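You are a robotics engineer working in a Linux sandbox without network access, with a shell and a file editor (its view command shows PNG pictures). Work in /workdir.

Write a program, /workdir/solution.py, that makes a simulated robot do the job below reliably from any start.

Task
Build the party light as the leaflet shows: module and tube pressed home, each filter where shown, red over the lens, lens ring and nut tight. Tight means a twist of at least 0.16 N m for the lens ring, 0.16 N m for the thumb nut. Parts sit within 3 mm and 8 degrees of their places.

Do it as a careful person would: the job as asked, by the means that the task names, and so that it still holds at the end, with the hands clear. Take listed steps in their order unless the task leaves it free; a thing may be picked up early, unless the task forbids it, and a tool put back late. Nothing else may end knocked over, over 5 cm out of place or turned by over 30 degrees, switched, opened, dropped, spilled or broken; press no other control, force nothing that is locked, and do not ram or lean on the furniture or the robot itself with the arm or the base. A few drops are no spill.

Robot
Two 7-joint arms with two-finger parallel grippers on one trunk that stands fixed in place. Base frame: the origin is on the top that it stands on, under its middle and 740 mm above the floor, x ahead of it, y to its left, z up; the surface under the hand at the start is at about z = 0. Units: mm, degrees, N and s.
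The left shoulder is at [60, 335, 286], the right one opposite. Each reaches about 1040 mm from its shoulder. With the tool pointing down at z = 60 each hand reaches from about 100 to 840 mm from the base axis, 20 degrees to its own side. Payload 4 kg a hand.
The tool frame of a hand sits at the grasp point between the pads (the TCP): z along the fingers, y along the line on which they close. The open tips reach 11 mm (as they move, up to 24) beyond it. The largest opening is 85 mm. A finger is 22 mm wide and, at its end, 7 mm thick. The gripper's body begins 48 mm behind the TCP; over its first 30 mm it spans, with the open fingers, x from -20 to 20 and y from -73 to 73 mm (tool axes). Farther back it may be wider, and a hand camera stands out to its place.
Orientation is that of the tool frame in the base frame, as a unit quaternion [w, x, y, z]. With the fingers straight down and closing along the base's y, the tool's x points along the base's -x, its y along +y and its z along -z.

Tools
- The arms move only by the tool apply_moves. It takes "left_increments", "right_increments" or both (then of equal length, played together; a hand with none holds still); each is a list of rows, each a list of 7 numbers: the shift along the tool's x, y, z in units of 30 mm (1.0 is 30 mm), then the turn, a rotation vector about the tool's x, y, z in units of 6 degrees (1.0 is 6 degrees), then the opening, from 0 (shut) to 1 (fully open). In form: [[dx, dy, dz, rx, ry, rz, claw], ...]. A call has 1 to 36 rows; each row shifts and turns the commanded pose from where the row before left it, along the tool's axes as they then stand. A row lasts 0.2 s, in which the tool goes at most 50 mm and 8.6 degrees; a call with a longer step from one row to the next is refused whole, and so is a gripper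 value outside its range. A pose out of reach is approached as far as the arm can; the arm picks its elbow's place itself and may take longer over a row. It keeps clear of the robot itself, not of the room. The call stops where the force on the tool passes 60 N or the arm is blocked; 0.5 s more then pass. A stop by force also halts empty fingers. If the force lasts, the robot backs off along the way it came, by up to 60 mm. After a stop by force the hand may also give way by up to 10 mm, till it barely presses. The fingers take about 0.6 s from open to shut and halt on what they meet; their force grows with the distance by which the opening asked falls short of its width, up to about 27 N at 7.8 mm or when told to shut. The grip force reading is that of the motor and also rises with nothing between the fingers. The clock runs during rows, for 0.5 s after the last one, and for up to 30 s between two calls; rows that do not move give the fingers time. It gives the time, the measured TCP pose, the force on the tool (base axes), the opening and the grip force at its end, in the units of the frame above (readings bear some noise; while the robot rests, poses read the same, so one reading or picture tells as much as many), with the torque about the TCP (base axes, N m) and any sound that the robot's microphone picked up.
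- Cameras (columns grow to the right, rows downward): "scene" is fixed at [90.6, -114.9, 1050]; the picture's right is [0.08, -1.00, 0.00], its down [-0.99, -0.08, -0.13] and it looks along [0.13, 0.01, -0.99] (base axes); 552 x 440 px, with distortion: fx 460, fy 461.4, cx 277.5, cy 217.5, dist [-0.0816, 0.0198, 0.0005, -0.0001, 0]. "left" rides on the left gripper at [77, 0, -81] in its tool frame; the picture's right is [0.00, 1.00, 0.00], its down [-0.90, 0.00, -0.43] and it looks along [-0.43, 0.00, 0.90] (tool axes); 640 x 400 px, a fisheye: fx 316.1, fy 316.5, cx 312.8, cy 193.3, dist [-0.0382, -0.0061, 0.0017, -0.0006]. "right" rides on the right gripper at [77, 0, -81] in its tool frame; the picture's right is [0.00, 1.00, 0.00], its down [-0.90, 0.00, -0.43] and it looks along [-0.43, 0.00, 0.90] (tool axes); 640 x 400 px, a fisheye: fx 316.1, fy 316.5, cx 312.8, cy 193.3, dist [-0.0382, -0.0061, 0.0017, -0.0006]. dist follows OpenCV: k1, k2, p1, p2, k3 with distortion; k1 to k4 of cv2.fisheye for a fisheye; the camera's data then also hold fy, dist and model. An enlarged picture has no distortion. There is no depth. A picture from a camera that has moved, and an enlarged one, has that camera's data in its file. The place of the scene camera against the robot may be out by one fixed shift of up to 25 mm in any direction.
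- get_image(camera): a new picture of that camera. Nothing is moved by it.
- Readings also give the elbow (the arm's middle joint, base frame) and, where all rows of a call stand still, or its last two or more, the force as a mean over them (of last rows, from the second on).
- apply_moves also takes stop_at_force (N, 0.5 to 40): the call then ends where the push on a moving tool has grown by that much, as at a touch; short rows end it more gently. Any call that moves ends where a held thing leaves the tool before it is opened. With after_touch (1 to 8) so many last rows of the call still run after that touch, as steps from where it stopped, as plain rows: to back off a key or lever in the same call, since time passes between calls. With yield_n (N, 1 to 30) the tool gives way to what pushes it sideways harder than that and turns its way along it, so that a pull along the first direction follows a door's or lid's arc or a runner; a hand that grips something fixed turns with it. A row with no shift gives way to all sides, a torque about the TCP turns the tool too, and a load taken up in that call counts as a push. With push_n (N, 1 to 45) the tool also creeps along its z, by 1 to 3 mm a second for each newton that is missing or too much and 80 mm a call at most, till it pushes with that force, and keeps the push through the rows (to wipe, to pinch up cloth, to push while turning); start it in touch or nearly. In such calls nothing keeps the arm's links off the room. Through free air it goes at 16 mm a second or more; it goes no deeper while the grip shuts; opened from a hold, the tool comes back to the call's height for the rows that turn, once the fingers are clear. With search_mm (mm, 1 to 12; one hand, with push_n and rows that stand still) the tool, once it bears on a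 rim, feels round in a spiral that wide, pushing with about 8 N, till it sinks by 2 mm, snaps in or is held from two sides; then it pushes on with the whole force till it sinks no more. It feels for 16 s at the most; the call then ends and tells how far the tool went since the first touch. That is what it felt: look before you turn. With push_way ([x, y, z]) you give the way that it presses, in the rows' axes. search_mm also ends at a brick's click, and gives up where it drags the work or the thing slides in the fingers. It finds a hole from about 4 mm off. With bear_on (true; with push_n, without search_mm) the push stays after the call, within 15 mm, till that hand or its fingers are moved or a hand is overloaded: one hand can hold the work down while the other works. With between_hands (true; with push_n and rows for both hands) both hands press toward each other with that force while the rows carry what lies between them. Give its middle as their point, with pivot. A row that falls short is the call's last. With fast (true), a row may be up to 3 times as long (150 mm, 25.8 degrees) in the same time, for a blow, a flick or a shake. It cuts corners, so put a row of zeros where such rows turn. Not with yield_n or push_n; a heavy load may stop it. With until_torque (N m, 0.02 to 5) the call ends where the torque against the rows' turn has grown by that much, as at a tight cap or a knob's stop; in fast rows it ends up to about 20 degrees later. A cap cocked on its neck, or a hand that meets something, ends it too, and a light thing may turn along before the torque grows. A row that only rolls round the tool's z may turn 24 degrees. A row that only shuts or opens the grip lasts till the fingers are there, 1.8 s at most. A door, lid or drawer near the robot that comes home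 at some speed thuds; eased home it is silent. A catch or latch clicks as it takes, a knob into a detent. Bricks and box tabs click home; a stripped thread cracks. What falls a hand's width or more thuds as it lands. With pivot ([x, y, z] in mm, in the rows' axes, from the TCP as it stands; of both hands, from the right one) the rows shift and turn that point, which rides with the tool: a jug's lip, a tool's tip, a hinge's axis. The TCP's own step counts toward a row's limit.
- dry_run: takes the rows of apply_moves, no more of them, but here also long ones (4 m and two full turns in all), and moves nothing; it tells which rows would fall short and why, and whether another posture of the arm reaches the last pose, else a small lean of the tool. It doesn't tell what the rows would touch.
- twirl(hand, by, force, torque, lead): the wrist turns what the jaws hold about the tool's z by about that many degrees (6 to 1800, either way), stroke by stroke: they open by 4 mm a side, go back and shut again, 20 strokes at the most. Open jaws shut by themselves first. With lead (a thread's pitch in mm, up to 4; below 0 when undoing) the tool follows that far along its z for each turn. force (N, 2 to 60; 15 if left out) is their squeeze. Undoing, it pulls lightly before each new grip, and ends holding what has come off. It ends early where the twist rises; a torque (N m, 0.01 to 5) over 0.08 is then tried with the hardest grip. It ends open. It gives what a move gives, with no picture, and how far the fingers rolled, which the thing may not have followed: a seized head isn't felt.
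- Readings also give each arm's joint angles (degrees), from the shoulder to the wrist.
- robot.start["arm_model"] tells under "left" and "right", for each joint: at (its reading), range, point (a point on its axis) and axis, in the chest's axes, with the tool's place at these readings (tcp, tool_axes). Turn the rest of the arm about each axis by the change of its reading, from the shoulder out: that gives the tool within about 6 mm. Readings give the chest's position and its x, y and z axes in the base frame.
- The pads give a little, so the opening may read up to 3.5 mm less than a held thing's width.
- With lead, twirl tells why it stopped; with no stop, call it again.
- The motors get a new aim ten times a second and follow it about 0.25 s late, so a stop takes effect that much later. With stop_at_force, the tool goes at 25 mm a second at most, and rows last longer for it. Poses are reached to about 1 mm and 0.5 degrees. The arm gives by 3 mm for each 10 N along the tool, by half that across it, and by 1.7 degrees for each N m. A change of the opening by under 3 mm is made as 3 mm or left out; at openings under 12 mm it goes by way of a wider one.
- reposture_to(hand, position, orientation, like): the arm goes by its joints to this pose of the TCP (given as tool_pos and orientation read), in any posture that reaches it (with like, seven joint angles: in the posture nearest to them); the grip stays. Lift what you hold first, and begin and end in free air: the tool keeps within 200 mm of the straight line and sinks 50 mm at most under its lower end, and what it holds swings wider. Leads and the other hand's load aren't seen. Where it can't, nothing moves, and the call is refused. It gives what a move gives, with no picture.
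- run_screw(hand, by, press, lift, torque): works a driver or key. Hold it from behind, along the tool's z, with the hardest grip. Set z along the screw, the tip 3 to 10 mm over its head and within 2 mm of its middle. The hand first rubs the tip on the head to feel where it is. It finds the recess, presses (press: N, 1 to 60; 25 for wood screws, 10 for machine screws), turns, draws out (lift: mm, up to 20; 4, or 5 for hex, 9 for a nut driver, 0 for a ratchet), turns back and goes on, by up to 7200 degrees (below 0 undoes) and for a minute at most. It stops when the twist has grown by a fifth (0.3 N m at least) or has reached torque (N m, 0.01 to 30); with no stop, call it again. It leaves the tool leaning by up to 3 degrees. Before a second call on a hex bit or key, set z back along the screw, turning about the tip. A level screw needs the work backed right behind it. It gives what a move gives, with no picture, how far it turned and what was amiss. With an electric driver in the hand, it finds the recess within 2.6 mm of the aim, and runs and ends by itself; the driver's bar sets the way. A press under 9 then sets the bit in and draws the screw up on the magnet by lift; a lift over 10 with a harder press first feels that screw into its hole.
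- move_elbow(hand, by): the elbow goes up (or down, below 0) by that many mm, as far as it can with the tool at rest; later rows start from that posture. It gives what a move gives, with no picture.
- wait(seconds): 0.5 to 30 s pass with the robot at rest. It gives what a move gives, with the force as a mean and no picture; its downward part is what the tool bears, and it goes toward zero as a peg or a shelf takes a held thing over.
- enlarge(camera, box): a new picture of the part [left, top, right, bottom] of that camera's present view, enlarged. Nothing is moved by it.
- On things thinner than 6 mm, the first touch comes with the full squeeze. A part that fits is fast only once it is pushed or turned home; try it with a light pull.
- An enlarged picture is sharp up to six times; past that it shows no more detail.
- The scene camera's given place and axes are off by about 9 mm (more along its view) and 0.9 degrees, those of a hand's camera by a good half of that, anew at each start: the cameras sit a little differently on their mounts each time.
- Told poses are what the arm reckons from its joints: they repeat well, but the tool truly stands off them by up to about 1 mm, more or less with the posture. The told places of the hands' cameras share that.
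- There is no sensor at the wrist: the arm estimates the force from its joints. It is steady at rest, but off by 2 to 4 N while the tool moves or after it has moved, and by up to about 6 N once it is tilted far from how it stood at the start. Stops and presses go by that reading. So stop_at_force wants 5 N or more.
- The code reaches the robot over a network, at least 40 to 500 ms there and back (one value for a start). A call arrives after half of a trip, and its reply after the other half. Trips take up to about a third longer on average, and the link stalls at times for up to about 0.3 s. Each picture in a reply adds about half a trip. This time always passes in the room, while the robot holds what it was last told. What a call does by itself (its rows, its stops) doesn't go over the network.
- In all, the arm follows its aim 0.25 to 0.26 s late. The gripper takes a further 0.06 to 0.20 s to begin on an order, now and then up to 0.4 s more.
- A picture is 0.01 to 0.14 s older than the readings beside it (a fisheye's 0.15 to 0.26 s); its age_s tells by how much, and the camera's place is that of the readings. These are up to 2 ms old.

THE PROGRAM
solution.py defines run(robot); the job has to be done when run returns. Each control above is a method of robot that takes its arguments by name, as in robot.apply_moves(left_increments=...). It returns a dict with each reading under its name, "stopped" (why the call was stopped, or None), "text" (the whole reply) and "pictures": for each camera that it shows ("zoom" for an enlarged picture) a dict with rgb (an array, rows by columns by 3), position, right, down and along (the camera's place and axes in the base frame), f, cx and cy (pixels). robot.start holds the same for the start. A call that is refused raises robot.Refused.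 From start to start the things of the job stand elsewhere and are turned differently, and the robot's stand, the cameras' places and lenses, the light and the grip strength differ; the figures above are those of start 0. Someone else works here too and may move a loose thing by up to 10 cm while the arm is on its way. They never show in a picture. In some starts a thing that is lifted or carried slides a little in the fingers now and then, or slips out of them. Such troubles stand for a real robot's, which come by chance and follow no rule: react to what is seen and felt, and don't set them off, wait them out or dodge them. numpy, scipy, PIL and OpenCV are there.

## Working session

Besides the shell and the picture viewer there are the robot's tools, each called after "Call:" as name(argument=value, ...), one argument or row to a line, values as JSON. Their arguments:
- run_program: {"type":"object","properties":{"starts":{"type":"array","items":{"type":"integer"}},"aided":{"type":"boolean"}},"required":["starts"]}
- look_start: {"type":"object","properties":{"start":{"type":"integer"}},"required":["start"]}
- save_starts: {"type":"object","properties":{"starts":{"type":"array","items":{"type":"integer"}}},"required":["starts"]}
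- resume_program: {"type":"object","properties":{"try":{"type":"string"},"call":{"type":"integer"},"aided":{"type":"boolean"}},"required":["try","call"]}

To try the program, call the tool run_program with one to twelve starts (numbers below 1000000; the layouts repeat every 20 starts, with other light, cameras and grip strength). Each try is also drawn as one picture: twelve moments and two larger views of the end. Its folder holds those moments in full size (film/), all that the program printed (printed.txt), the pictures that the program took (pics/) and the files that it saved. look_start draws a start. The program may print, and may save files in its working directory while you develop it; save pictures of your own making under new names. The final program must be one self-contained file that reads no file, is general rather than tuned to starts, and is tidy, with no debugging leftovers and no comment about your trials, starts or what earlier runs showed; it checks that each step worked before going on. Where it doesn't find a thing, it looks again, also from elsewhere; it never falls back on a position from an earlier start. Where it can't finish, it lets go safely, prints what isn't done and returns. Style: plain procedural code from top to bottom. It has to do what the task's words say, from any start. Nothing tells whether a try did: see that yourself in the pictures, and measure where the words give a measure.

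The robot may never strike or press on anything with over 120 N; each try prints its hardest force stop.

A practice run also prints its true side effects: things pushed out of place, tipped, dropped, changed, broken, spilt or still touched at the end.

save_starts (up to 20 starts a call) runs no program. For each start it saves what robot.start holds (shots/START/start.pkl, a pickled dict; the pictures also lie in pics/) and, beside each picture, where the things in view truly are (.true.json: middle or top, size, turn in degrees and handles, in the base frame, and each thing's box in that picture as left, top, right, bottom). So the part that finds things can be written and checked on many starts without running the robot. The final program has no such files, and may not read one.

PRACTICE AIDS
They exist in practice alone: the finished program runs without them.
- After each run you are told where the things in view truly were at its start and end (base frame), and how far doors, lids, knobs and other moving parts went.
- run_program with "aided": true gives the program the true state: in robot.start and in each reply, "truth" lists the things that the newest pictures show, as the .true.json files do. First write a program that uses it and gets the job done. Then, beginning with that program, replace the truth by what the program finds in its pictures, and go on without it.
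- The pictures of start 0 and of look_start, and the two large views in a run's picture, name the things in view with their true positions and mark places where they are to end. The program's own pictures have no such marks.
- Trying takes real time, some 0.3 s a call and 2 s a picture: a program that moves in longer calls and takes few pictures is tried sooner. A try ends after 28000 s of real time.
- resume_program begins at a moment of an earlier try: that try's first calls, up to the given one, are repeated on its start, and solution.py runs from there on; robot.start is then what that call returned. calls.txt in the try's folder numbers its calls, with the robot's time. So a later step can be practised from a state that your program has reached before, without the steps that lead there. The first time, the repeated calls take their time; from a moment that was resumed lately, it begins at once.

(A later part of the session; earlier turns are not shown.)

```bash
cd /workdir; cut -c1-600 runs/035_start7/printed.txt | sed 's/  */ /g; s/aim \[[^]]*\] pos/pos/' | head -150
```

```text
 314.5 there pos [306.2, -127.7, 98.8] F [-0.1, 1.4, 1.5] M [-0.29, 0.09, 0.03] w 51.5 g 0.2 []
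 tube [306.0, -129.0, 61.0] yaw -121.0 tilt 0 z [40.0, 82.0]
 ring [306.0, -129.0, 84.0] yaw 141.0 tilt 0 z [76.0, 92.0]
 315.8 w 46 pos [306.2, -127.8, 99.0] F [-0.2, 1.3, 1.4] M [-0.27, 0.08, 0.03] w 45.5 g 0.0 []
 317.1 w 43 pos [306.4, -127.9, 99.0] F [0.5, 0.8, 1.2] M [-0.26, 0.06, 0.0] w 43.7 g 2.9 []
 318.3 w 40 pos [306.4, -127.9, 99.1] F [0.1, 1.2, 1.7] M [-0.27, 0.08, 0.02] w 43.7 g 17.3 []
 319.4 w 0 pos [306.4, -127.9, 99.2] F [-0.1, 1.3, 1.6] M [-0.27, 0.07, 0.02] w 43.7 g 38.9 []
[ 0.8 -0.6] 0
 320.2 side 1.0 pos [306.4, -128.0, 99.2] F [-1.8, 3.2, 2.3] M [-0.27, 0.1, 0.0] w 43.7 g 38.9 []
 321.0 side 2.0 pos [306.9, -128.6, 99.3] F [-2.6, 4.3, 3.0] M [-0.25, 0.17, 0.02] w 43.7 g 38.2 ['pop']
 322.1 back pos [306.6, -127.8, 98.9] F [0.1, 1.0, 1.2] M [-0.27, 0.11, 0.1] w 43.7 g 38.4 []
 324.5 open pos [306.7, -127.8, 98.8] F [0.1, 1.1, 1.1] M [-0.28, 0.1, 0.1] w 49.9 g 0.2 ['snap']
 tube [307.0, -128.0, 61.0] yaw -121.0 tilt 0 z [40.0, 82.0]
 326.9 w 46 pos [306.6, -127.8, 98.8] F [0.2, 1.1, 1.2] M [-0.26, 0.1, 0.1] w 46.0 g 0.1 []
 328.2 w 43 pos [306.6, -127.8, 98.9] F [0.2, 1.0, 1.3] M [-0.26, 0.1, 0.1] w 43.7 g 2.1 []
 329.2 w 40 pos [306.6, -127.8, 98.9] F [0.2, 1.1, 1.5] M [-0.27, 0.1, 0.09] w 43.7 g 17.4 []
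 330.1 w 0 pos [306.6, -127.8, 99.0] F [0.1, 1.1, 1.5] M [-0.25, 0.09, 0.09] w 43.7 g 38.5 []
[-0.8 0.6] 0
 330.9 side 1.0 pos [306.6, -127.8, 99.0] F [1.8, -0.8, 1.2] M [-0.23, 0.13, 0.06] w 43.7 g 38.3 []
 331.8 side 2.0 pos [306.6, -127.7, 99.1] F [3.4, -2.7, 1.2] M [-0.2, 0.15, 0.06] w 43.7 g 37.9 []
 332.6 side 3.0 pos [306.6, -127.7, 99.1] F [4.4, -3.6, 1.1] M [-0.2, 0.16, 0.07] w 43.7 g 38.8 []
 333.5 side 4.0 pos [305.8, -127.0, 99.5] F [3.9, -2.6, 1.0] M [-0.38, 0.01, 0.11] w 43.7 g 38.4 ['pop']
 334.5 back pos [306.1, -127.5, 99.2] F [-0.8, 1.3, 3.7] M [-0.28, 0.18, 0.04] w 43.7 g 39.0 []
 336.9 open pos [306.2, -127.5, 99.1] F [0.2, 0.6, 1.5] M [-0.26, 0.16, 0.05] w 49.9 g 0.0 ['snap']
 tube [306.0, -128.0, 61.0] yaw -121.0 tilt 0 z [40.0, 82.0]
 339.3 w 46 pos [306.2, -127.5, 99.1] F [0.1, 0.6, 1.5] M [-0.26, 0.14, 0.05] w 46.0 g 0.1 []
 340.6 w 43 pos [306.2, -127.5, 99.1] F [0.0, 0.8, 1.6] M [-0.3, 0.14, 0.03] w 43.7 g 2.3 []
 341.6 w 40 pos [306.2, -127.5, 99.2] F [0.0, 0.5, 1.5] M [-0.27, 0.12, 0.03] w 43.7 g 17.2 []
 342.7 w 0 pos [306.2, -127.5, 99.3] F [0.0, 0.6, 1.7] M [-0.28, 0.12, 0.01] w 43.7 g 38.2 []
[0.6 0.8] 0
 343.5 side 1.0 pos [306.3, -127.5, 99.3] F [-1.1, -1.2, 1.5] M [-0.31, 0.14, 0.03] w 43.7 g 38.4 []
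 344.4 side 2.0 pos [306.3, -127.4, 99.3] F [-1.8, -3.0, 1.4] M [-0.26, 0.19, 0.04] w 43.7 g 37.9 []
 345.2 side 3.0 pos [306.3, -127.4, 99.3] F [-2.2, -4.4, 1.5] M [-0.19, 0.28, 0.07] w 43.7 g 38.3 []
 346.1 side 4.0 pos [306.4, -127.4, 99.3] F [-3.1, -5.2, 1.4] M [-0.2, 0.26, 0.07] w 43.7 g 38.7 []
 346.9 side 5.0 pos [307.3, -126.3, 99.4] F [-3.6, -4.3, 1.7] M [-0.21, 0.16, -0.05] w 43.7 g 39.1 []
 347.8 side 6.0 pos [307.4, -126.2, 99.5] F [-3.6, -5.3, 1.5] M [-0.15, 0.18, -0.06] w 43.7 g 38.4 []
 348.6 side 7.0 pos [308.2, -125.2, 99.2] F [-3.9, -5.3, 1.2] M [-0.15, 0.12, 0.03] w 43.7 g 38.6 []
 349.4 side 8.0 pos [308.5, -124.3, 99.5] F [-3.7, -5.7, 1.4] M [-0.1, 0.13, 0.06] w 43.7 g 38.5 []
 350.5 back pos [308.5, -124.3, 99.5] F [0.5, 5.3, 3.3] M [-0.17, 0.25, 0.07] w 43.7 g 38.7 []
 353.9 open pos [308.6, -124.3, 99.4] F [-0.4, 0.1, 1.6] M [-0.16, 0.11, 0.08] w 49.9 g 0.1 []
 tube [309.0, -125.0, 61.0] yaw -119.0 tilt 0 z [40.0, 82.0]
 356.3 w 46 pos [308.6, -124.3, 99.4] F [-0.5, 0.2, 1.5] M [-0.18, 0.09, 0.09] w 46.0 g 0.1 []
 357.2 w 43 pos [308.6, -124.3, 99.4] F [-0.5, 0.2, 1.4] M [-0.2, 0.08, 0.09] w 43.7 g 1.9 []
 358.2 w 40 pos [308.6, -124.3, 99.5] F [-0.5, 0.3, 1.6] M [-0.18, 0.12, 0.08] w 43.7 g 17.5 []
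 359.3 w 0 pos [308.6, -124.3, 99.5] F [-0.6, 0.3, 2.0] M [-0.18, 0.1, 0.08] w 43.7 g 38.6 []
[-0.6 -0.8] 0
 360.1 side 1.0 pos [308.5, -124.4, 99.6] F [2.1, 7.1, 3.3] M [-0.12, 0.26, 0.08] w 43.7 g 38.2 []
 361.0 side 2.0 pos [308.4, -124.5, 99.6] F [2.5, 9.0, 5.4] M [-0.09, 0.27, 0.07] w 43.7 g 38.0 []
 361.8 side 3.0 pos [308.4, -126.2, 99.5] F [3.0, 7.5, 4.6] M [0.04, -0.02, 0.11] w 43.7 g 38.9 ['pop']
 362.9 back pos [308.4, -126.1, 99.5] F [1.2, 4.2, 3.7] M [0.03, -0.05, 0.12] w 43.7 g 38.0 []
 365.8 open pos [308.4, -126.0, 99.5] F [-0.6, 0.3, 1.1] M [-0.15, 0.01, 0.08] w 49.9 g 0.1 []
 tube [309.0, -126.0, 61.0] yaw -120.0 tilt 0 z [40.0, 82.0]
 FIX
 388.7 fix -4 pos [317.8, -120.9, 67.9] F [-2.4, 1.5, 7.8] M [-0.08, -0.03, 0.08] w 42.8 g 39.2 []
 389.5 fix -6 pos [317.8, -120.9, 67.9] F [-2.6, 2.5, 11.5] M [-0.06, 0.0, 0.06] w 42.8 g 39.9 []
 390.4 fix -8 pos [317.8, -121.0, 67.9] F [-2.8, 3.6, 15.3] M [-0.04, 0.03, 0.07] w 42.8 g 39.9 []
 391.2 fix -10 pos [317.8, -121.0, 67.9] F [-3.1, 4.6, 18.8] M [-0.02, 0.09, 0.05] w 42.8 g 39.5 []
 392.1 fix -12 pos [317.8, -121.0, 67.8] F [-3.2, 5.8, 22.4] M [-0.08, 0.13, 0.02] w 42.8 g 40.2 []
 392.9 fix -14 pos [317.8, -121.1, 67.7] F [-3.5, 7.1, 26.0] M [-0.16, 0.12, -0.01] w 42.8 g 39.1 []
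 394.3 fix -16 pos [318.3, -119.9, 63.8] F [-1.9, 9.6, 22.9] M [-0.28, 0.36, 0.09] w 40.7 g 38.7 ['snap']
 416.9 w 46 pos [306.9, -128.0, 98.7] F [-0.1, 1.9, 0.6] M [-0.36, 0.17, 0.12] w 45.5 g 0.1 []
 418.2 w 43 pos [306.9, -128.0, 98.8] F [0.1, 1.8, 0.6] M [-0.33, 0.23, 0.11] w 43.9 g 4.1 []
 419.3 w 40 pos [306.9, -128.0, 98.8] F [-0.1, 1.7, 0.8] M [-0.32, 0.18, 0.1] w 43.9 g 18.0 []
 420.3 w 0 pos [306.9, -128.0, 98.9] F [0.0, 1.9, 0.7] M [-0.35, 0.19, 0.09] w 43.9 g 38.6 []
[ 0.8 -0.6] 6
 421.4 down pos [306.9, -127.9, 98.9] F [0.0, 1.3, 10.2] M [-0.21, 0.24, 0.09] w 43.9 g 37.9 []
 422.2 side 1.0 pos [306.9, -127.9, 98.9] F [-1.0, 2.4, 10.4] M [-0.2, 0.27, 0.11] w 43.9 g 38.3 []
 423.1 side 2.0 pos [306.9, -128.0, 98.9] F [-2.1, 3.8, 10.7] M [-0.23, 0.27, 0.13] w 43.9 g 38.5 []
 423.9 side 3.0 pos [307.0, -128.0, 98.9] F [-3.4, 5.4, 11.8] M [-0.22, 0.28, 0.13] w 43.9 g 38.3 []
 424.7 side 4.0 pos [307.3, -128.4, 98.7] F [-4.3, 6.5, 12.0] M [-0.22, 0.22, 0.15] w 43.9 g 38.8 ['pop']
 425.8 back pos [307.2, -128.3, 98.8] F [0.2, 2.4, 5.4] M [-0.28, 0.17, 0.08] w 43.9 g 38.6 []
 429.1 open pos [307.1, -128.1, 98.7] F [-0.1, 2.2, 0.5] M [-0.42, 0.11, 0.04] w 50.4 g 0.1 []
 tube [309.0, -126.0, 61.0] yaw -120.0 tilt 0 z [40.0, 82.0]
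 FIX
 452.2 fix -4 pos [317.7, -121.1, 68.3] F [-2.0, 2.5, 7.9] M [-0.12, 0.22, 0.0] w 43.2 g 39.5 []
 453.0 fix -6 pos [317.7, -121.1, 68.2] F [-2.4, 3.7, 11.7] M [-0.13, 0.2, 0.0] w 43.2 g 39.6 []
 453.9 fix -8 pos [317.7, -121.1, 68.2] F [-2.8, 4.8, 15.3] M [-0.14, 0.23, -0.02] w 43.2 g 39.2 []
 454.7 fix -10 pos [317.7, -121.3, 68.1] F [-2.9, 5.8, 18.8] M [-0.13, 0.3, -0.03] w 43.2 g 39.9 []
 455.6 fix -12 pos [317.7, -121.3, 68.1] F [-3.0, 6.7, 22.6] M [-0.1, 0.34, -0.04] w 43.2 g 39.4 []
 456.4 fix -14 pos [317.7, -121.4, 68.1] F [-3.3, 7.7, 26.1] M [-0.1, 0.39, -0.04] w 43.2 g 39.9 []
 457.2 fix -16 pos [317.7, -121.4, 68.0] F [-3.6, 8.6, 30.0] M [-0.05, 0.44, -0.06] w 43.2 g 39.8 []
 458.6 fix -18 pos [318.8, -120.0, 63.5] F [-2.5, 9.7, 27.4] M [0.17, 0.31, 0.0] w 40.7 g 38.8 ['snap']
 481.4 w 46 pos [306.7, -127.6, 99.1] F [-0.1, 0.4, 0.4] M [-0.1, 0.09, 0.18] w 45.5 g 0.0 []
 482.7 w 43 pos [307.0, -127.7, 99.5] F [0.5, 0.4, 0.4] M [-0.18, 0.08, 0.19] w 44.4 g 4.8 []
 483.8 w 40 pos [307.0, -127.7, 99.6] F [0.1, 0.7, 0.5] M [-0.18, 0.08, 0.18] w 44.4 g 18.4 []
 484.8 w 0 pos [307.0, -127.8, 99.7] F [-0.2, 1.2, 2.8] M [-0.15, 0.1, 0.19] w 44.4 g 39.0 []
[-0.6 -0.8] 6
 485.8 down pos [307.0, -127.7, 99.6] F [1.1, 0.9, 10.3] M [0.0, 0.21, 0.16] w 44.4 g 39.0 []
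 486.7 side 1.0 pos [307.0, -127.7, 99.6] F [1.5, 2.6, 12.4] M [0.02, 0.24, 0.15] w 44.4 g 37.9 []
 487.5 side 2.0 pos [307.0, -127.7, 99.7] F [2.2, 3.8, 12.5] M [0.01, 0.24, 0.18] w 44.4 g 39.0 []
 488.4 side 3.0 pos [307.0, -127.8, 99.7] F [2.9, 5.0, 13.1] M [0.03, 0.28, 0.17] w 44.4 g 38.5 ['pop']
 489.4 back pos [307.0, -127.9, 99.6] F [-0.8, 2.7, 8.3] M [-0.02, 0.16, 0.2] w 44.4 g 38.6 []
 492.2 open pos [306.9, -127.8, 99.5] F [0.1, 0.5, 0.3] M [-0.12, 0.13, 0.19] w 50.4 g 0.1 []
 tube [309.0, -126.0, 61.0] yaw -121.0 tilt 0 z [40.0, 82.0]
 FIX
 515.2 fix -4 pos [317.6, -121.0, 67.5] F [-3.4, 2.2, 9.4] M [0.13, -0.12, 0.0] w 42.3 g 39.3 []
 516.1 fix -6 pos [317.6, -121.0, 67.5] F [-2.6, 1.9, 13.1] M [0.24, -0.1, -0.07] w 42.3 g 39.4 []
 516.9 fix -8 pos [317.6, -121.0, 67.5] F [-3.2, 2.9, 16.8] M [0.29, -0.09, -0.04] w 42.3 g 39.3 []
 517.8 fix -10 pos [317.6, -121.0, 67.4] F [-3.3, 4.0, 20.1] M [0.24, 0.0, -0.02] w 42.3 g 39.8 []
 518.6 fix -12 pos [317.7, -120.9, 67.2] F [-3.4, 4.7, 21.8] M [0.22, 0.04, -0.04] w 42.1 g 39.2 []
 519.4 fix -14 pos [317.7, -120.9, 66.7] F [-3.7, 5.8, 24.8] M [0.18, 0.08, -0.03] w 42.1 g 38.9 []
 520.3 fix -16 pos [317.7, -120.8, 66.2] F [-4.0, 7.0, 28.4] M [0.18, 0.14, -0.01] w 41.6 g 38.3 ['snap']
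```

```bash
cd /workdir; grep -l twirl runs/*/solution.py; for r in $(grep -l 'twirl' runs/*/calls.txt); do d=$(dirname $r); echo $d; grep -B1 twirl $r | head -8; done; grep -h -i -E 'twirl|rolled|until|twist' runs/01*/printed.txt runs/020*/printed.txt | cut -c1-400 | head -20
```

```text
runs/011_start7/solution.py
runs/020_start7/solution.py
runs/011_start7
52 96.5 s enlarge
53 103.8 s twirl
54 103.9 s enlarge
55 111.6 s twirl
56 111.7 s enlarge
57 169.7 s twirl
58 169.9 s enlarge
59 172.1 s twirl
runs/020_start7
261 377.5 s apply_moves
262 439.5 s twirl
263 511.1 s twirl
264 532.1 s twirl
twirl [ 309.2 -129.1  109.1] F [5.6, -0.1, 6.2] M [0.04, 0.52, -0.03] w 63.7 0.1 t 103.8 None ['fingers rolled: 90.0', 'strokes: 2']
twirl [ 303.9 -128.1  109.3] F [-0.1, 1.0, 0.3] M [-0.21, 0.24, 0.05] w 63.9 0.0 t 111.6 None ['fingers rolled: 90.0', 'strokes: 2']
twirl [ 309.2 -128.7  119.2] F [-0.3, -0.5, 0.3] M [-0.05, 0.15, 0.03] w 0.0 32.0 t 169.7 the grip shut on nothing ['fingers rolled: 260.0', 'strokes: 2', 'stopped: the grip shut on nothing']
twirl [ 309.2 -128.7  119.2] F [-0.3, -0.4, 0.3] M [-0.06, 0.15, 0.02] w 0.0 32.1 t 172.1 the jaws are shut, and hold nothing ['fingers rolled: 0.0', 'strokes: 0', 'stopped: the jaws are shut, and hold nothing']
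twirl [ 256.5 -121.9  150.7] F [-0.1, -0.5, -1.2] M [-0.04, -0.17, -0.35] w 42.1 0.1 t 439.5 None ['fingers rolled: 870.0', 'strokes: 6']
twirl [ 256.  -122.4  148.6] F [-0.2, 1.2, -0.2] M [-0.34, -0.17, -0.3] w 42.3 0.0 t 511.1 None ['fingers rolled: 910.0', 'strokes: 6']
twirl [ 255.6 -122.8  148.6] F [-1.6, 0.3, -0.8] M [-0.18, -0.6, -0.11] w 42.3 0.0 t 532.1 the twist at the wrist rose to the torque asked for ['fingers rolled: 11.0', 'strokes: 2', 'stopped: the twist at the wrist rose to the torque asked for']
```

```bash
cd /workdir; for s in 0 1 2 3 4 5 6 7 8 9 10 11; do echo == $s; sed '/tighten ring/q' runs/029_start$s/log.txt | grep -E 'TROUBLE|heard|seat |check' | grep -v -E 'check (left|right)|[0-9] seat (module|tube|ring)$' | cut -c1-140 | sed 's/, .stopped in row.*/ +stop/' | head -24; done
```

```text
== 0
 143.7    ! ['heard: snap' +stop
 143.7    seat module 0 foot 42.4 [0.9, -1.3, 0.7]
 147.6    check module [ 0.7 -0.2  0.2] q 0.93
 188.2    ! ['heard: snap']
 188.2    seat tube 0 foot 28.2 [0.5, -3.1, 13.4]
 193.0    check tube [-2.3  0.1  4.4] q 0.79
 193.0 check TROUBLE the tube is not home
 226.7    ! ['heard: pop']
 250.8    ! ['heard: snap']
 250.8    seat tube 0 foot 25.5 [-2.0, 2.7, 13.8]
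 255.6    check tube [-0.7 -0.3  1.4] q 0.81
 311.0    seat ring 0 foot 77.7 [-0.5, -1.1, -0.8]
 314.9    check ring [-0.1  0.3 -1.5] q 0.92
== 1
 122.7 travel TROUBLE the left arm stopped: it found no way there; nothing moved
 124.4 travel TROUBLE the left arm stopped: it found no way there; nothing moved
 126.0 travel TROUBLE the left arm stopped: it found no way there; nothing moved
 127.7 travel TROUBLE the left arm stopped: it found no way there; nothing moved
 180.0    ! ['heard: snap' +stop
 180.0    seat module 0 foot 37.4 [0.8, -1.3, 1.6]
 184.2    check module [-0.2 -0.1 -0.6] q 0.81
 229.8    ! ['heard: snap']
 229.8    seat tube 0 foot 25.6 [0.3, -2.2, 16.9]
 234.8    check tube [-1.7  0.4  4.3] q 0.76
 234.8 check TROUBLE the tube is not home
 253.3    ! ['heard: pop']
 272.0    ! ['heard: snap']
 272.0    seat tube 0 foot 26.2 [0.0, -2.0, 16.9]
 276.8    check tube [-1.8  0.   4.9] q 0.80
 276.8 check TROUBLE the tube is not home
 297.6    ! ['heard: pop']
 315.9    seat tube 0 foot 26.8 [-0.1, 1.1, 14.9]
 321.1    check tube [-0.1  0.6  4.7] q 0.79
 321.1 check TROUBLE the tube is not home
 359.1    ! ['heard: snap']
 359.1    seat tube 0 foot 26.4 [1.4, -1.4, 15.6]
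 363.9    check tube [-0.2  0.2  2.3] q 0.81
 392.7 pick TROUBLE the ring was missed
== 2
 171.9    ! ['heard: snap' +stop
 171.9    seat module 0 foot 42.1 [2.4, 0.1, 1.9]
 175.5    check module [0.2 0.4 0.7] q 0.92
 212.9    ! ['heard: snap']
 212.9    seat tube 0 foot 28.7 [-3.2, 3.1, 22.4]
 217.6    check tube [-1.4 -0.   3.7] q 0.85
 217.6 check TROUBLE the tube is not home
 232.2    ! ['heard: pop']
 246.3    seat tube 0 foot 45.9 [-0.4, 0.9, 1.5]
 250.9    seat tube 1 foot 46.3 [-1.6, -0.4, 0.4]
 255.9    seat tube 2 foot 46.3 [0.3, -0.4, 0.4]
 260.9    seat tube 3 foot 46.4 [1.7, 0.0, 1.4]
 265.9    seat tube 4 foot 46.2 [2.7, 2.9, -0.1]
 270.7    seat tube 5 foot 46.2 [1.0, 2.5, 1.1]
 275.6    seat tube 6 foot 47.1 [0.2, 0.5, 0.3]
 280.6    seat tube 7 foot 47.5 [0.3, -0.6, -0.1]
 285.8    seat tube 8 foot 47.0 [0.9, 0.0, -0.2]
 290.7    seat tube 9 foot 47.2 [2.2, -1.3, -0.8]
 295.6    seat tube 10 foot 47.0 [1.8, -0.3, 0.5]
 300.5    seat tube 11 foot 47.0 [1.9, 2.1, 2.3]
 305.2    seat tube 12 foot 46.9 [2.8, 1.6, 1.2]
 309.9    seat tube 13 foot 46.8 [2.3, 4.3, 0.2]
 314.7    seat tube 14 foot 47.8 [0.4, 2.4, 1.2]
 319.7    seat tube 15 foot 47.4 [-0.8, 2.3, 1.8]
== 3
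 133.0    ! ['heard: snap' +stop
 133.0    seat module 0 foot 40.6 [0.9, 3.2, 1.6]
 136.6    check module [0.1 0.4 0.4] q 0.85
 175.9    ! ['heard: snap' +stop
 175.9    seat tube 0 foot 39.0 [0.9, 1.3, 0.9]
 179.8    check tube [-1.2 -1.   4.4] q 0.72
 179.8 check TROUBLE the tube is not home
 209.9    ! ['heard: pop']
 234.6    ! ['heard: snap' +stop
 234.6    seat tube 0 foot 42.9 [-1.5, -2.5, 1.5]
 239.8    seat tube 1 foot 42.8 [-1.6, -2.4, 1.8]
 245.0    seat tube 2 foot 42.8 [-1.6, -4.3, 2.4]
 250.7    seat tube 3 foot 42.8 [-2.5, -5.2, -1.3]
 256.4    seat tube 4 foot 42.6 [-1.6, -3.6, -0.5]
 262.1    seat tube 5 foot 42.7 [-2.8, -1.2, -4.7]
 267.6    seat tube 6 foot 42.9 [-3.9, -2.9, -2.8]
 273.1    seat tube 7 foot 42.7 [-3.2, -3.9, -0.9]
 278.7    seat tube 8 foot 42.4 [-3.4, -4.8, -2.4]
 284.1    seat tube 9 foot 42.6 [-2.3, -3.7, -2.2]
 289.8    seat tube 10 foot 42.6 [0.0, -4.5, -3.3]
 295.5    seat tube 11 foot 42.7 [2.8, -2.2, -2.1]
 296.3    ! ['heard: pop']
 301.1    ! ['heard: snap' +stop
 301.1    seat tube 12 foot 42.4 [1.8, -0.9, -1.2]
== 4
 159.6    ! ['heard: snap' +stop
 159.6    seat module 0 foot 39.1 [-0.7, -2.1, 2.1]
 163.1    check module [ 0.9 -0.6 -0.3] q 0.93
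 195.7    ! ['heard: snap']
 195.7    seat tube 0 foot 25.6 [1.0, -3.7, 14.3]
 199.8    check tube [-0.3  0.1  0.3] q 0.86
 224.1    seat ring 0 foot 81.1 [0.9, -0.6, 0.7]
 228.0    ! ['heard: pop']
 228.0    seat ring 1 foot 79.1 [1.2, -1.0, 3.5]
 231.5    check ring [-0.5  0.2 -0.4] q 0.98
== 5
 111.9 travel TROUBLE the right arm stopped: it found no way there; nothing moved
 133.6    seat module 0 foot 48.7 [-1.6, 3.9, 0.2]
 140.5    seat module 1 foot 39.9 [-1.1, 3.5, 0.3]
 144.4    check module [-0.2 -0.2  9.5] q 0.35
 144.4 check TROUBLE the module is not at its place
 314.4 survey TROUBLE cannot find the module
 479.7 survey TROUBLE cannot find the module
 645.0 survey TROUBLE cannot find the module
 811.7 survey TROUBLE cannot find the module
== 6
 133.5    ! ['heard: snap' +stop
 133.5    seat module 0 foot 42.1 [2.1, -0.1, 0.6]
 137.3    check module [0.  0.4 0.2] q 0.96
 141.0 travel TROUBLE the left arm stopped: out of reach
 143.1 travel TROUBLE the left arm stopped: out of reach
 145.4 travel TROUBLE the left arm stopped: out of reach
 147.5 travel TROUBLE the left arm stopped: out of reach
 149.4 travel TROUBLE the left arm stopped: out of reach
 151.2 travel TROUBLE the left arm stopped: out of reach
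 152.0 travel TROUBLE the left arm stopped: out of reach
== 7
 135.0    ! ['heard: snap' +stop
 135.0    seat module 0 foot 42.4 [-2.8, -1.6, 2.3]
 138.7    check module [0.5 0.4 0.9] q 0.98
 171.2    ! ['heard: snap' +stop
 171.2    seat tube 0 foot 40.1 [0.2, -0.7, 0.0]
 174.9    check tube [-0.8  0.3  1.6] q 0.73
 202.3    seat ring 0 foot 77.7 [-0.9, 2.4, 2.9]
 205.9    check ring [-0.5  0.1 -0.3] q 0.94
== 8
 200.4    ! ['heard: snap' +stop
 200.4    seat module 0 foot 41.7 [3.7, -2.2, 2.1]
 204.2    check module [ 0.3 -0.5  0.3] q 0.76
 261.4    ! ['heard: snap']
 261.4    seat tube 0 foot 29.8 [-1.1, 6.0, 21.9]
 266.1    check tube [-0.7  0.1  1.8] q 0.83
 320.7    seat ring 0 foot 79.9 [1.5, -0.3, 1.3]
 324.1    check ring [1.  0.2 0.4] q 0.77
== 9
 131.2 travel TROUBLE the right arm stopped: it found no way there; nothing moved
 133.1 travel TROUBLE the right arm stopped: it found no way there; nothing moved
 157.0 park TROUBLE no place to park the right arm
 198.2    ! ['heard: snap' +stop
 198.2    seat module 0 foot 41.1 [-2.3, -1.3, 0.0]
 202.3    check module [-0.1 -0.2 -0.5] q 0.77
 242.1    ! ['heard: snap' +stop
 242.1    seat tube 0 foot 39.1 [-0.4, -0.2, 1.0]
 246.4    check tube [-1.   0.4  2.4] q 0.86
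 283.9    seat ring 0 foot 77.8 [0.0, 1.3, 3.0]
 287.6    check ring [-0.4  0.3 -1.5] q 0.96
== 10
 200.4    ! ['heard: snap' +stop
 200.4    seat module 0 foot 42.0 [-0.9, -1.6, 1.9]
 204.4    check module [0.1 0.  1.1] q 1.00
 253.6    seat tube 0 foot 31.0 [-2.1, 1.8, 16.2]
 258.3    check tube [-1.4 -0.2  4. ] q 0.79
 258.3 check TROUBLE the tube is not home
 294.9    ! ['heard: snap' +stop
 294.9    seat tube 0 foot 33.1 [-1.1, -0.6, 2.5]
 299.2    check tube [-1.   1.1  5.2] q 0.83
 299.2 check TROUBLE the tube is not home
 317.7    ! ['heard: pop']
 337.1    ! ['heard: snap']
 337.1    seat tube 0 foot 32.0 [-6.4, 4.8, 22.6]
 342.2    check tube [-0.1 -0.1  3.1] q 0.84
 342.2 check TROUBLE the tube is not home
 360.6    ! ['heard: pop']
 360.6 travel TROUBLE no clear way for the left arm
 362.1 travel TROUBLE no clear way for the left arm
 422.3    ! ['heard: snap']
 422.3    seat tube 0 foot 34.8 [-3.5, 7.9, 22.7]
 427.0    check tube [-1.  -0.2  3.1] q 0.78
 427.0 check TROUBLE the tube is not home
 429.7 park TROUBLE no place to park the left arm
== 11
 177.2    ! ['heard: snap' +stop
 177.2    seat module 0 foot 42.9 [-0.9, 0.0, 2.8]
 181.2    check module [0.3 0.1 1.1] q 0.96
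 232.7    ! ['heard: snap' +stop
 232.7    seat tube 0 foot 28.5 [0.7, 0.3, 2.7]
 236.9    check tube [-0.6 -0.   1.2] q 0.85
 250.1 travel TROUBLE no clear way for the right arm
 251.3 travel TROUBLE no clear way for the right arm
 290.7    seat ring 0 foot 81.3 [-0.3, 1.6, 1.7]
 294.9    seat ring 1 foot 81.9 [-0.4, 1.1, 2.6]
 299.3    seat ring 2 foot 78.1 [-0.9, -0.2, 1.7]
 302.9    check ring [-0.4  0.1 -1.6] q 0.94
```

```bash
cd /workdir; for s in 1 5 9 6 10 11; do echo == $s; grep -E -B7 -A3 'no way there|out of reach|no clear way|no place to park' runs/029_start$s/log.txt | grep -v -E '  fit|truth' | cut -c1-150 | head -26; done
```

```text
== 1
  73.9 travel left [ 60. 630. 350.  90.   0.]
 101.5 scan right
 101.5 mount module
 101.5 pick module left [250.6 -84.4  26.7 -56.2 -25. ]
 108.0 travel left [250.6 -84.4  96.7 -56.2 -25. ]
 108.0 park right
 108.0 travel right [  60. -630.  350.  -90.    0.]
 122.7 travel TROUBLE the left arm stopped: it found no way there; nothing moved
 122.7 back_off
 122.7 mount module
 122.7 pick module left [250.6 -84.4  26.7 -56.2 -25. ]
 124.4 travel left [250.6 -84.4  96.7 -56.2 -25. ]
 124.4 travel TROUBLE the left arm stopped: it found no way there; nothing moved
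 124.4 back_off
 124.4 mount module
 124.4 pick module left [250.6 -84.4  26.7 -56.2 -25. ]
 126.0 travel left [250.6 -84.4  96.7 -56.2 -25. ]
 126.0 travel TROUBLE the left arm stopped: it found no way there; nothing moved
 126.0 back_off
 126.0 mount module
 126.0 pick module left [250.6 -84.4  26.7 -56.2 -25. ]
 127.7 travel left [250.6 -84.4  96.7 -56.2 -25. ]
 127.7 travel TROUBLE the left arm stopped: it found no way there; nothing moved
 127.7 back_off
 127.7 mount module
 127.7 pick module right [253.2 -88.3  24.5 -56.2 -45. ]
== 5
  90.9 scan right
  90.9 mount module
  90.9 pick module right [507.2 296.4  25.8  46.   35. ]
  97.0 travel right [507.2 296.4  95.8  46.   35. ]
 111.9 travel right [376.2  43.6 190.  -35.1 -55. ]
 111.9 travel TROUBLE the right arm stopped: it found no way there; nothing moved
 111.9 back_off
 113.5 mount module
 113.5 travel right [372.2  39.5 190.  -55.1 -55. ]
== 9
 108.2 mount module
 108.2 pick module right [302.3 198.   26.7 -92.5 -25. ]
 111.5 travel right [302.3 198.   96.7 -92.5 -25. ]
 131.2 travel right [248.8  14.7 190.  155.8  65.1]
 131.2 travel TROUBLE the right arm stopped: it found no way there; nothing moved
 131.2 back_off
 133.1 mount module
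 133.1 travel right [248.8  14.7 190.  155.8  65.1]
 133.1 travel TROUBLE the right arm stopped: it found no way there; nothing moved
 133.1 back_off
 133.1 mount module
 133.1 put_down
--
 150.8 release
 155.4 pick module left [311.4 146.6  26.7 210.   25. ]
 157.0 travel left [311.4 146.6  96.7 210.   25. ]
 157.0 park right
 157.0 park TROUBLE no place to park the right arm
 157.0 back_off
 158.8 mount module
 158.8 pick module right [311.4 146.6  26.7  30.  -25. ]
== 6
 137.3    check module [0.  0.4 0.2] q 0.96
 137.3 mount tube
 137.3 pick tube right [305.7 269.7  36.5  90.    0. ]
 138.9 travel right [305.7 269.7 106.5  90.    0. ]
 138.9 park left
 138.9 travel left [ 60. 630. 350.  90.   0.]
 141.0    ! ['left hand out of reach, approached as far as the arm can: row 3 (row 3: joint 6 at its end (1 is at the should']
 141.0 travel TROUBLE the left arm stopped: out of reach
 141.0 back_off
 141.0 mount tube
 141.0 pick tube right [305.7 269.7  36.5 310.    0. ]
 142.0 travel right [305.7 269.7 106.5 310.    0. ]
 142.0 park left
 142.0 travel left [ 60. 630. 350.  90.   0.]
 143.1    ! ['left hand out of reach, approached as far as the arm can: row 1 (row 1: joint 6 at its end (1 is at the should']
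 143.1 travel TROUBLE the left arm stopped: out of reach
 143.1 back_off
 143.1 mount tube
 143.1 pick tube right [305.7 269.7  36.5 130.    0. ]
 144.1 travel right [305.7 269.7 106.5 130.    0. ]
 144.1 park left
 144.1 travel left [ 60. 630. 350.  90.   0.]
 145.4    ! ['left hand out of reach, approached as far as the arm can: row 1 (row 1: joint 6 at its end (1 is at the should']
 145.4 travel TROUBLE the left arm stopped: out of reach
 145.4 back_off
 145.4 mount tube
== 10
 344.8 mount tube
 344.8 pick tube left [ 217.8 -234.6   81.2  193.5  -10. ]
 346.5 travel left [ 217.8 -234.6  151.2  193.5  -10. ]
 360.6    ! ['heard: pop']
 360.6 travel left [ 219.5 -237.4  190.   243.6  -10. ]
 360.6 travel TROUBLE no clear way for the left arm
 360.6 back_off
 362.1 mount tube
 362.1 travel left [ 222.3 -237.7  190.   283.6  -10. ]
 362.1 travel TROUBLE no clear way for the left arm
 362.1 back_off
 362.1 mount tube
 362.1 put_down
--
 427.0    check tube [-1.  -0.2  3.1] q 0.78
 427.0 check TROUBLE the tube is not home
 427.0 back_off
 429.7 park left
 429.7 park TROUBLE no place to park the left arm
== 11
 236.9    check tube [-0.6 -0.   1.2] q 0.85
 236.9 mount ring
 236.9 pick ring right [472.1 161.   26.   30.    0. ]
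 239.3 travel right [472.1 161.   96.   30.    0. ]
 239.3 park left
 239.3 travel left [ 60. 630. 350.  90.   0.]
 250.1 travel TROUBLE no clear way for the right arm
 250.1 back_off
 250.1 mount ring
 250.1 pick ring right [472.1 161.   26.   80.    0. ]
 251.3 travel right [472.1 161.   96.   80.    0. ]
 251.3 travel TROUBLE no clear way for the right arm
 251.3 back_off
 251.3 mount ring
 251.3 pick ring left [472.1 161.   26.  320.    0. ]
```

```bash
cd /workdir; cat dev/m2.py dev/mock.py; sed -n '/seat module/,+12p' runs/029_start5/log.txt | head -30 | cut -c1-150; grep -B14 -m1 'seat module' runs/029_start5/log.txt | cut -c1-150
```

```text
exec(open('/workdir/dev/vz.py').read());exec(open('/workdir/dev/mock.py').read())
def world(s):
    r=Mock(s);global wide_view
    wide_view=lambda hand:SimpleNamespace(**{**vars(as_view(hand,r.start['pictures'][hand])),'camera':CAM[hand]})
    state.read=r.start;CAM={h:measured_frame(h)@CAMERA for h in SIDE};begin(r);T=truth(s)
    state.things={n:true_pose(T,n) for n in LONG}
    state.bare=(GRID[...,0]>-100)
    for k,t in T.items():
        if k not in LONG.values() and k!='leaflet':state.bare&=length(GRID[...,:2]-t['centre'][:2])>t['size'][0]/2
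    state.space=CELL*distance_transform_edt(state.bare);map_clutter();return T
for s in map(int,sys.argv[1:]):
  for mh in ([None] if not os.environ.get('MH') else range(0,360,45)):
    T=world(s);t=time.time();out=[]
    if mh is not None:state.things['module']=frame((*T['led module']['centre'][:2],11.5),(0,0,mh))@frame(turn=(0,90,0))@frame((0,0,-14))
    for n in PARTS:
        try:
            if n=='wheel':
                for m in list(PARTS)[4:]:
                    if gets_shut_in(m):
                        S=way_station(m);c,h,g,p=plan_move(m,state.things[m],S);out.append(f'<{m} {h[0]}{p[4]:.0f} {c:.0f}>{S[0,3]:.0f},{S[1,3]:.0f}>');state.things[m]=S
            c,h,g,p=plan_move(n,state.things[n],rest_of(n));pre=''
            if c==np.inf:
                S=way_station(n);c,h,g,p=plan_move(n,state.things[n],S);pre=f'[{h[0]}{p[4]:.0f} {c:.0f}>{S[0,3]:.0f},{S[1,3]:.0f}]';state.things[n]=S
                c,h,g,p=plan_move(n,state.things[n],rest_of(n))
            out.append(f'{n[:3]}{pre}:{h[0]}{p[4]:.0f}({c:.0f})')
            state.things[n]=seat_of(n)
            if n in('ring','nut'):h,p,sw=screwing_range(n);out.append(f'{h[0]}sw{sw}')
        except Trouble as e:out.append('!!'+str(e));state.things[n]=seat_of(n)
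        state.done.append(n)
        if mh is not None:break
    print(s,*out,round(time.time()-t))
import pickle,json,glob,numpy as np
from scipy.spatial.transform import Rotation as Rot
def truth(s):
    T={}
    for k in (s%20,s%20+20):
      for f in sorted(glob.glob(f'/workdir/shots/{k}/pics/*.true.json')):
        for t in json.load(open(f))['things']: T.setdefault(t['name'],t)
    return T
class Mock:
    class Refused(Exception):pass
    def __init__(s,n):
        s.start=pickle.load(open(f'/workdir/shots/{n}/start.pkl','rb'));s.start['truth']=list(truth(n).values());s.r=dict(s.start);s.rows=0
    def get(s,h):
        q=s.r[h+'_orientation'];return np.array(s.r[h+'_tool_pos'],float),Rot.from_quat([*q[1:],q[0]])
    def put(s,h,p,R):
        q=R.as_quat();s.r[h+'_orientation']=[q[3],*q[:3]];s.r[h+'_tool_pos']=list(p)
    def apply_moves(s,**k):
        for h in('left','right'):
            rows=k.get(h+'_increments',[]);assert len(rows)<=36
            for row in rows:
                assert np.linalg.norm(row[:3])*30<=50 and (np.linalg.norm(row[3:6])*6<=8.6 or np.linalg.norm(row[:5])<1e-6),row
                p,R=s.get(h);s.put(h,p+R.apply(row[:3])*30,R*Rot.from_rotvec(np.array(row[3:6])*6,degrees=True));s.r[h+'_width']=row[6]*85;s.rows+=1
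        return dict(s.r)
    def reposture_to(s,hand,position,orientation,like):
        s.r[hand+'_tool_pos']=position;s.r[hand+'_orientation']=orientation;s.r[hand+'_joint angles']=like;return dict(s.r)
    def get_image(s,camera):return dict(s.r)
    def enlarge(s,camera,box):return dict(pictures=dict(zoom=s.r['pictures'][camera]))
 121.5 seat module
 133.6    ! ['stopped in row 17 (right hand): the force on the tool changed by as much as was asked; the commanded pose now ']
 133.6    seat module 0 foot 48.7 [-1.6, 3.9, 0.2]
 140.5    ! ['stopped in row 20 (right hand): the force on the tool changed by as much as was asked; the commanded pose now ']
 140.5    seat module 1 foot 39.9 [-1.1, 3.5, 0.3]
 140.5 release
 144.4 check right module 3
 144.4   truth module ([359.0, 58.0, 61.0], -68.0, 38, [41.0, 80.0])
 144.4   fit 26 module [363.5  52.4  42.9] moved [0.2 0.4 1.4] [0. 0. 0.] q 0.27
 144.4   fit 26 module [363.6  52.1  44. ] moved [ 0.4  0.1 -0.5] [0. 0. 0.] q 0.25
 144.4   fit 26 module [363.5  52.3  48.6] moved [0.2 0.3 1.1] [0. 0. 0.] q 0.32
 144.4   fit 26 module [363.4  52.3  51. ] moved [0.2 0.2 0.5] [0. 0. 0.] q 0.35
 144.4    check module [-0.2 -0.2  9.5] q 0.35
  97.0 travel right [507.2 296.4  95.8  46.   35. ]
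 103.4   truth module ([521.0, 312.0, 12.0], -44.0, 90, [-1.0, 24.0])
 103.4   fit 23 module [530.5 321.9  11.4] moved [-0.3  1.   0. ] [ 0.   0.  -0.2] q 0.97
 111.9 travel right [376.2  43.6 190.  -35.1 -55. ]
 111.9 travel TROUBLE the right arm stopped: it found no way there; nothing moved
 111.9 back_off
 113.5 mount module
 113.5 travel right [372.2  39.5 190.  -55.1 -55. ]
 121.5   truth module ([362.0, 52.0, 168.0], -60.0, 0, [154.0, 182.0])
 121.5   fit 24 module [362.7  53.2 155.6] moved [-0.1 -0.1 -0.1] [-0.2 -0.1 -0. ] q 0.96
 121.5   fit 24 module [362.2  53.9 155.4] moved [-0.5  0.7 -0.2] [-0.5 -0.4 -0. ] q 0.96
 121.5 measure_base right housing
 121.5   truth housing ([324.0, 48.0, 66.0], -171.0, 0, [0.0, 132.0])
 121.5   fit 25 housing [363.3  52.1   0. ] moved [ 0.6 -1.1  0. ] [0.  0.  1.7] q 0.52
 121.5 seat module
```

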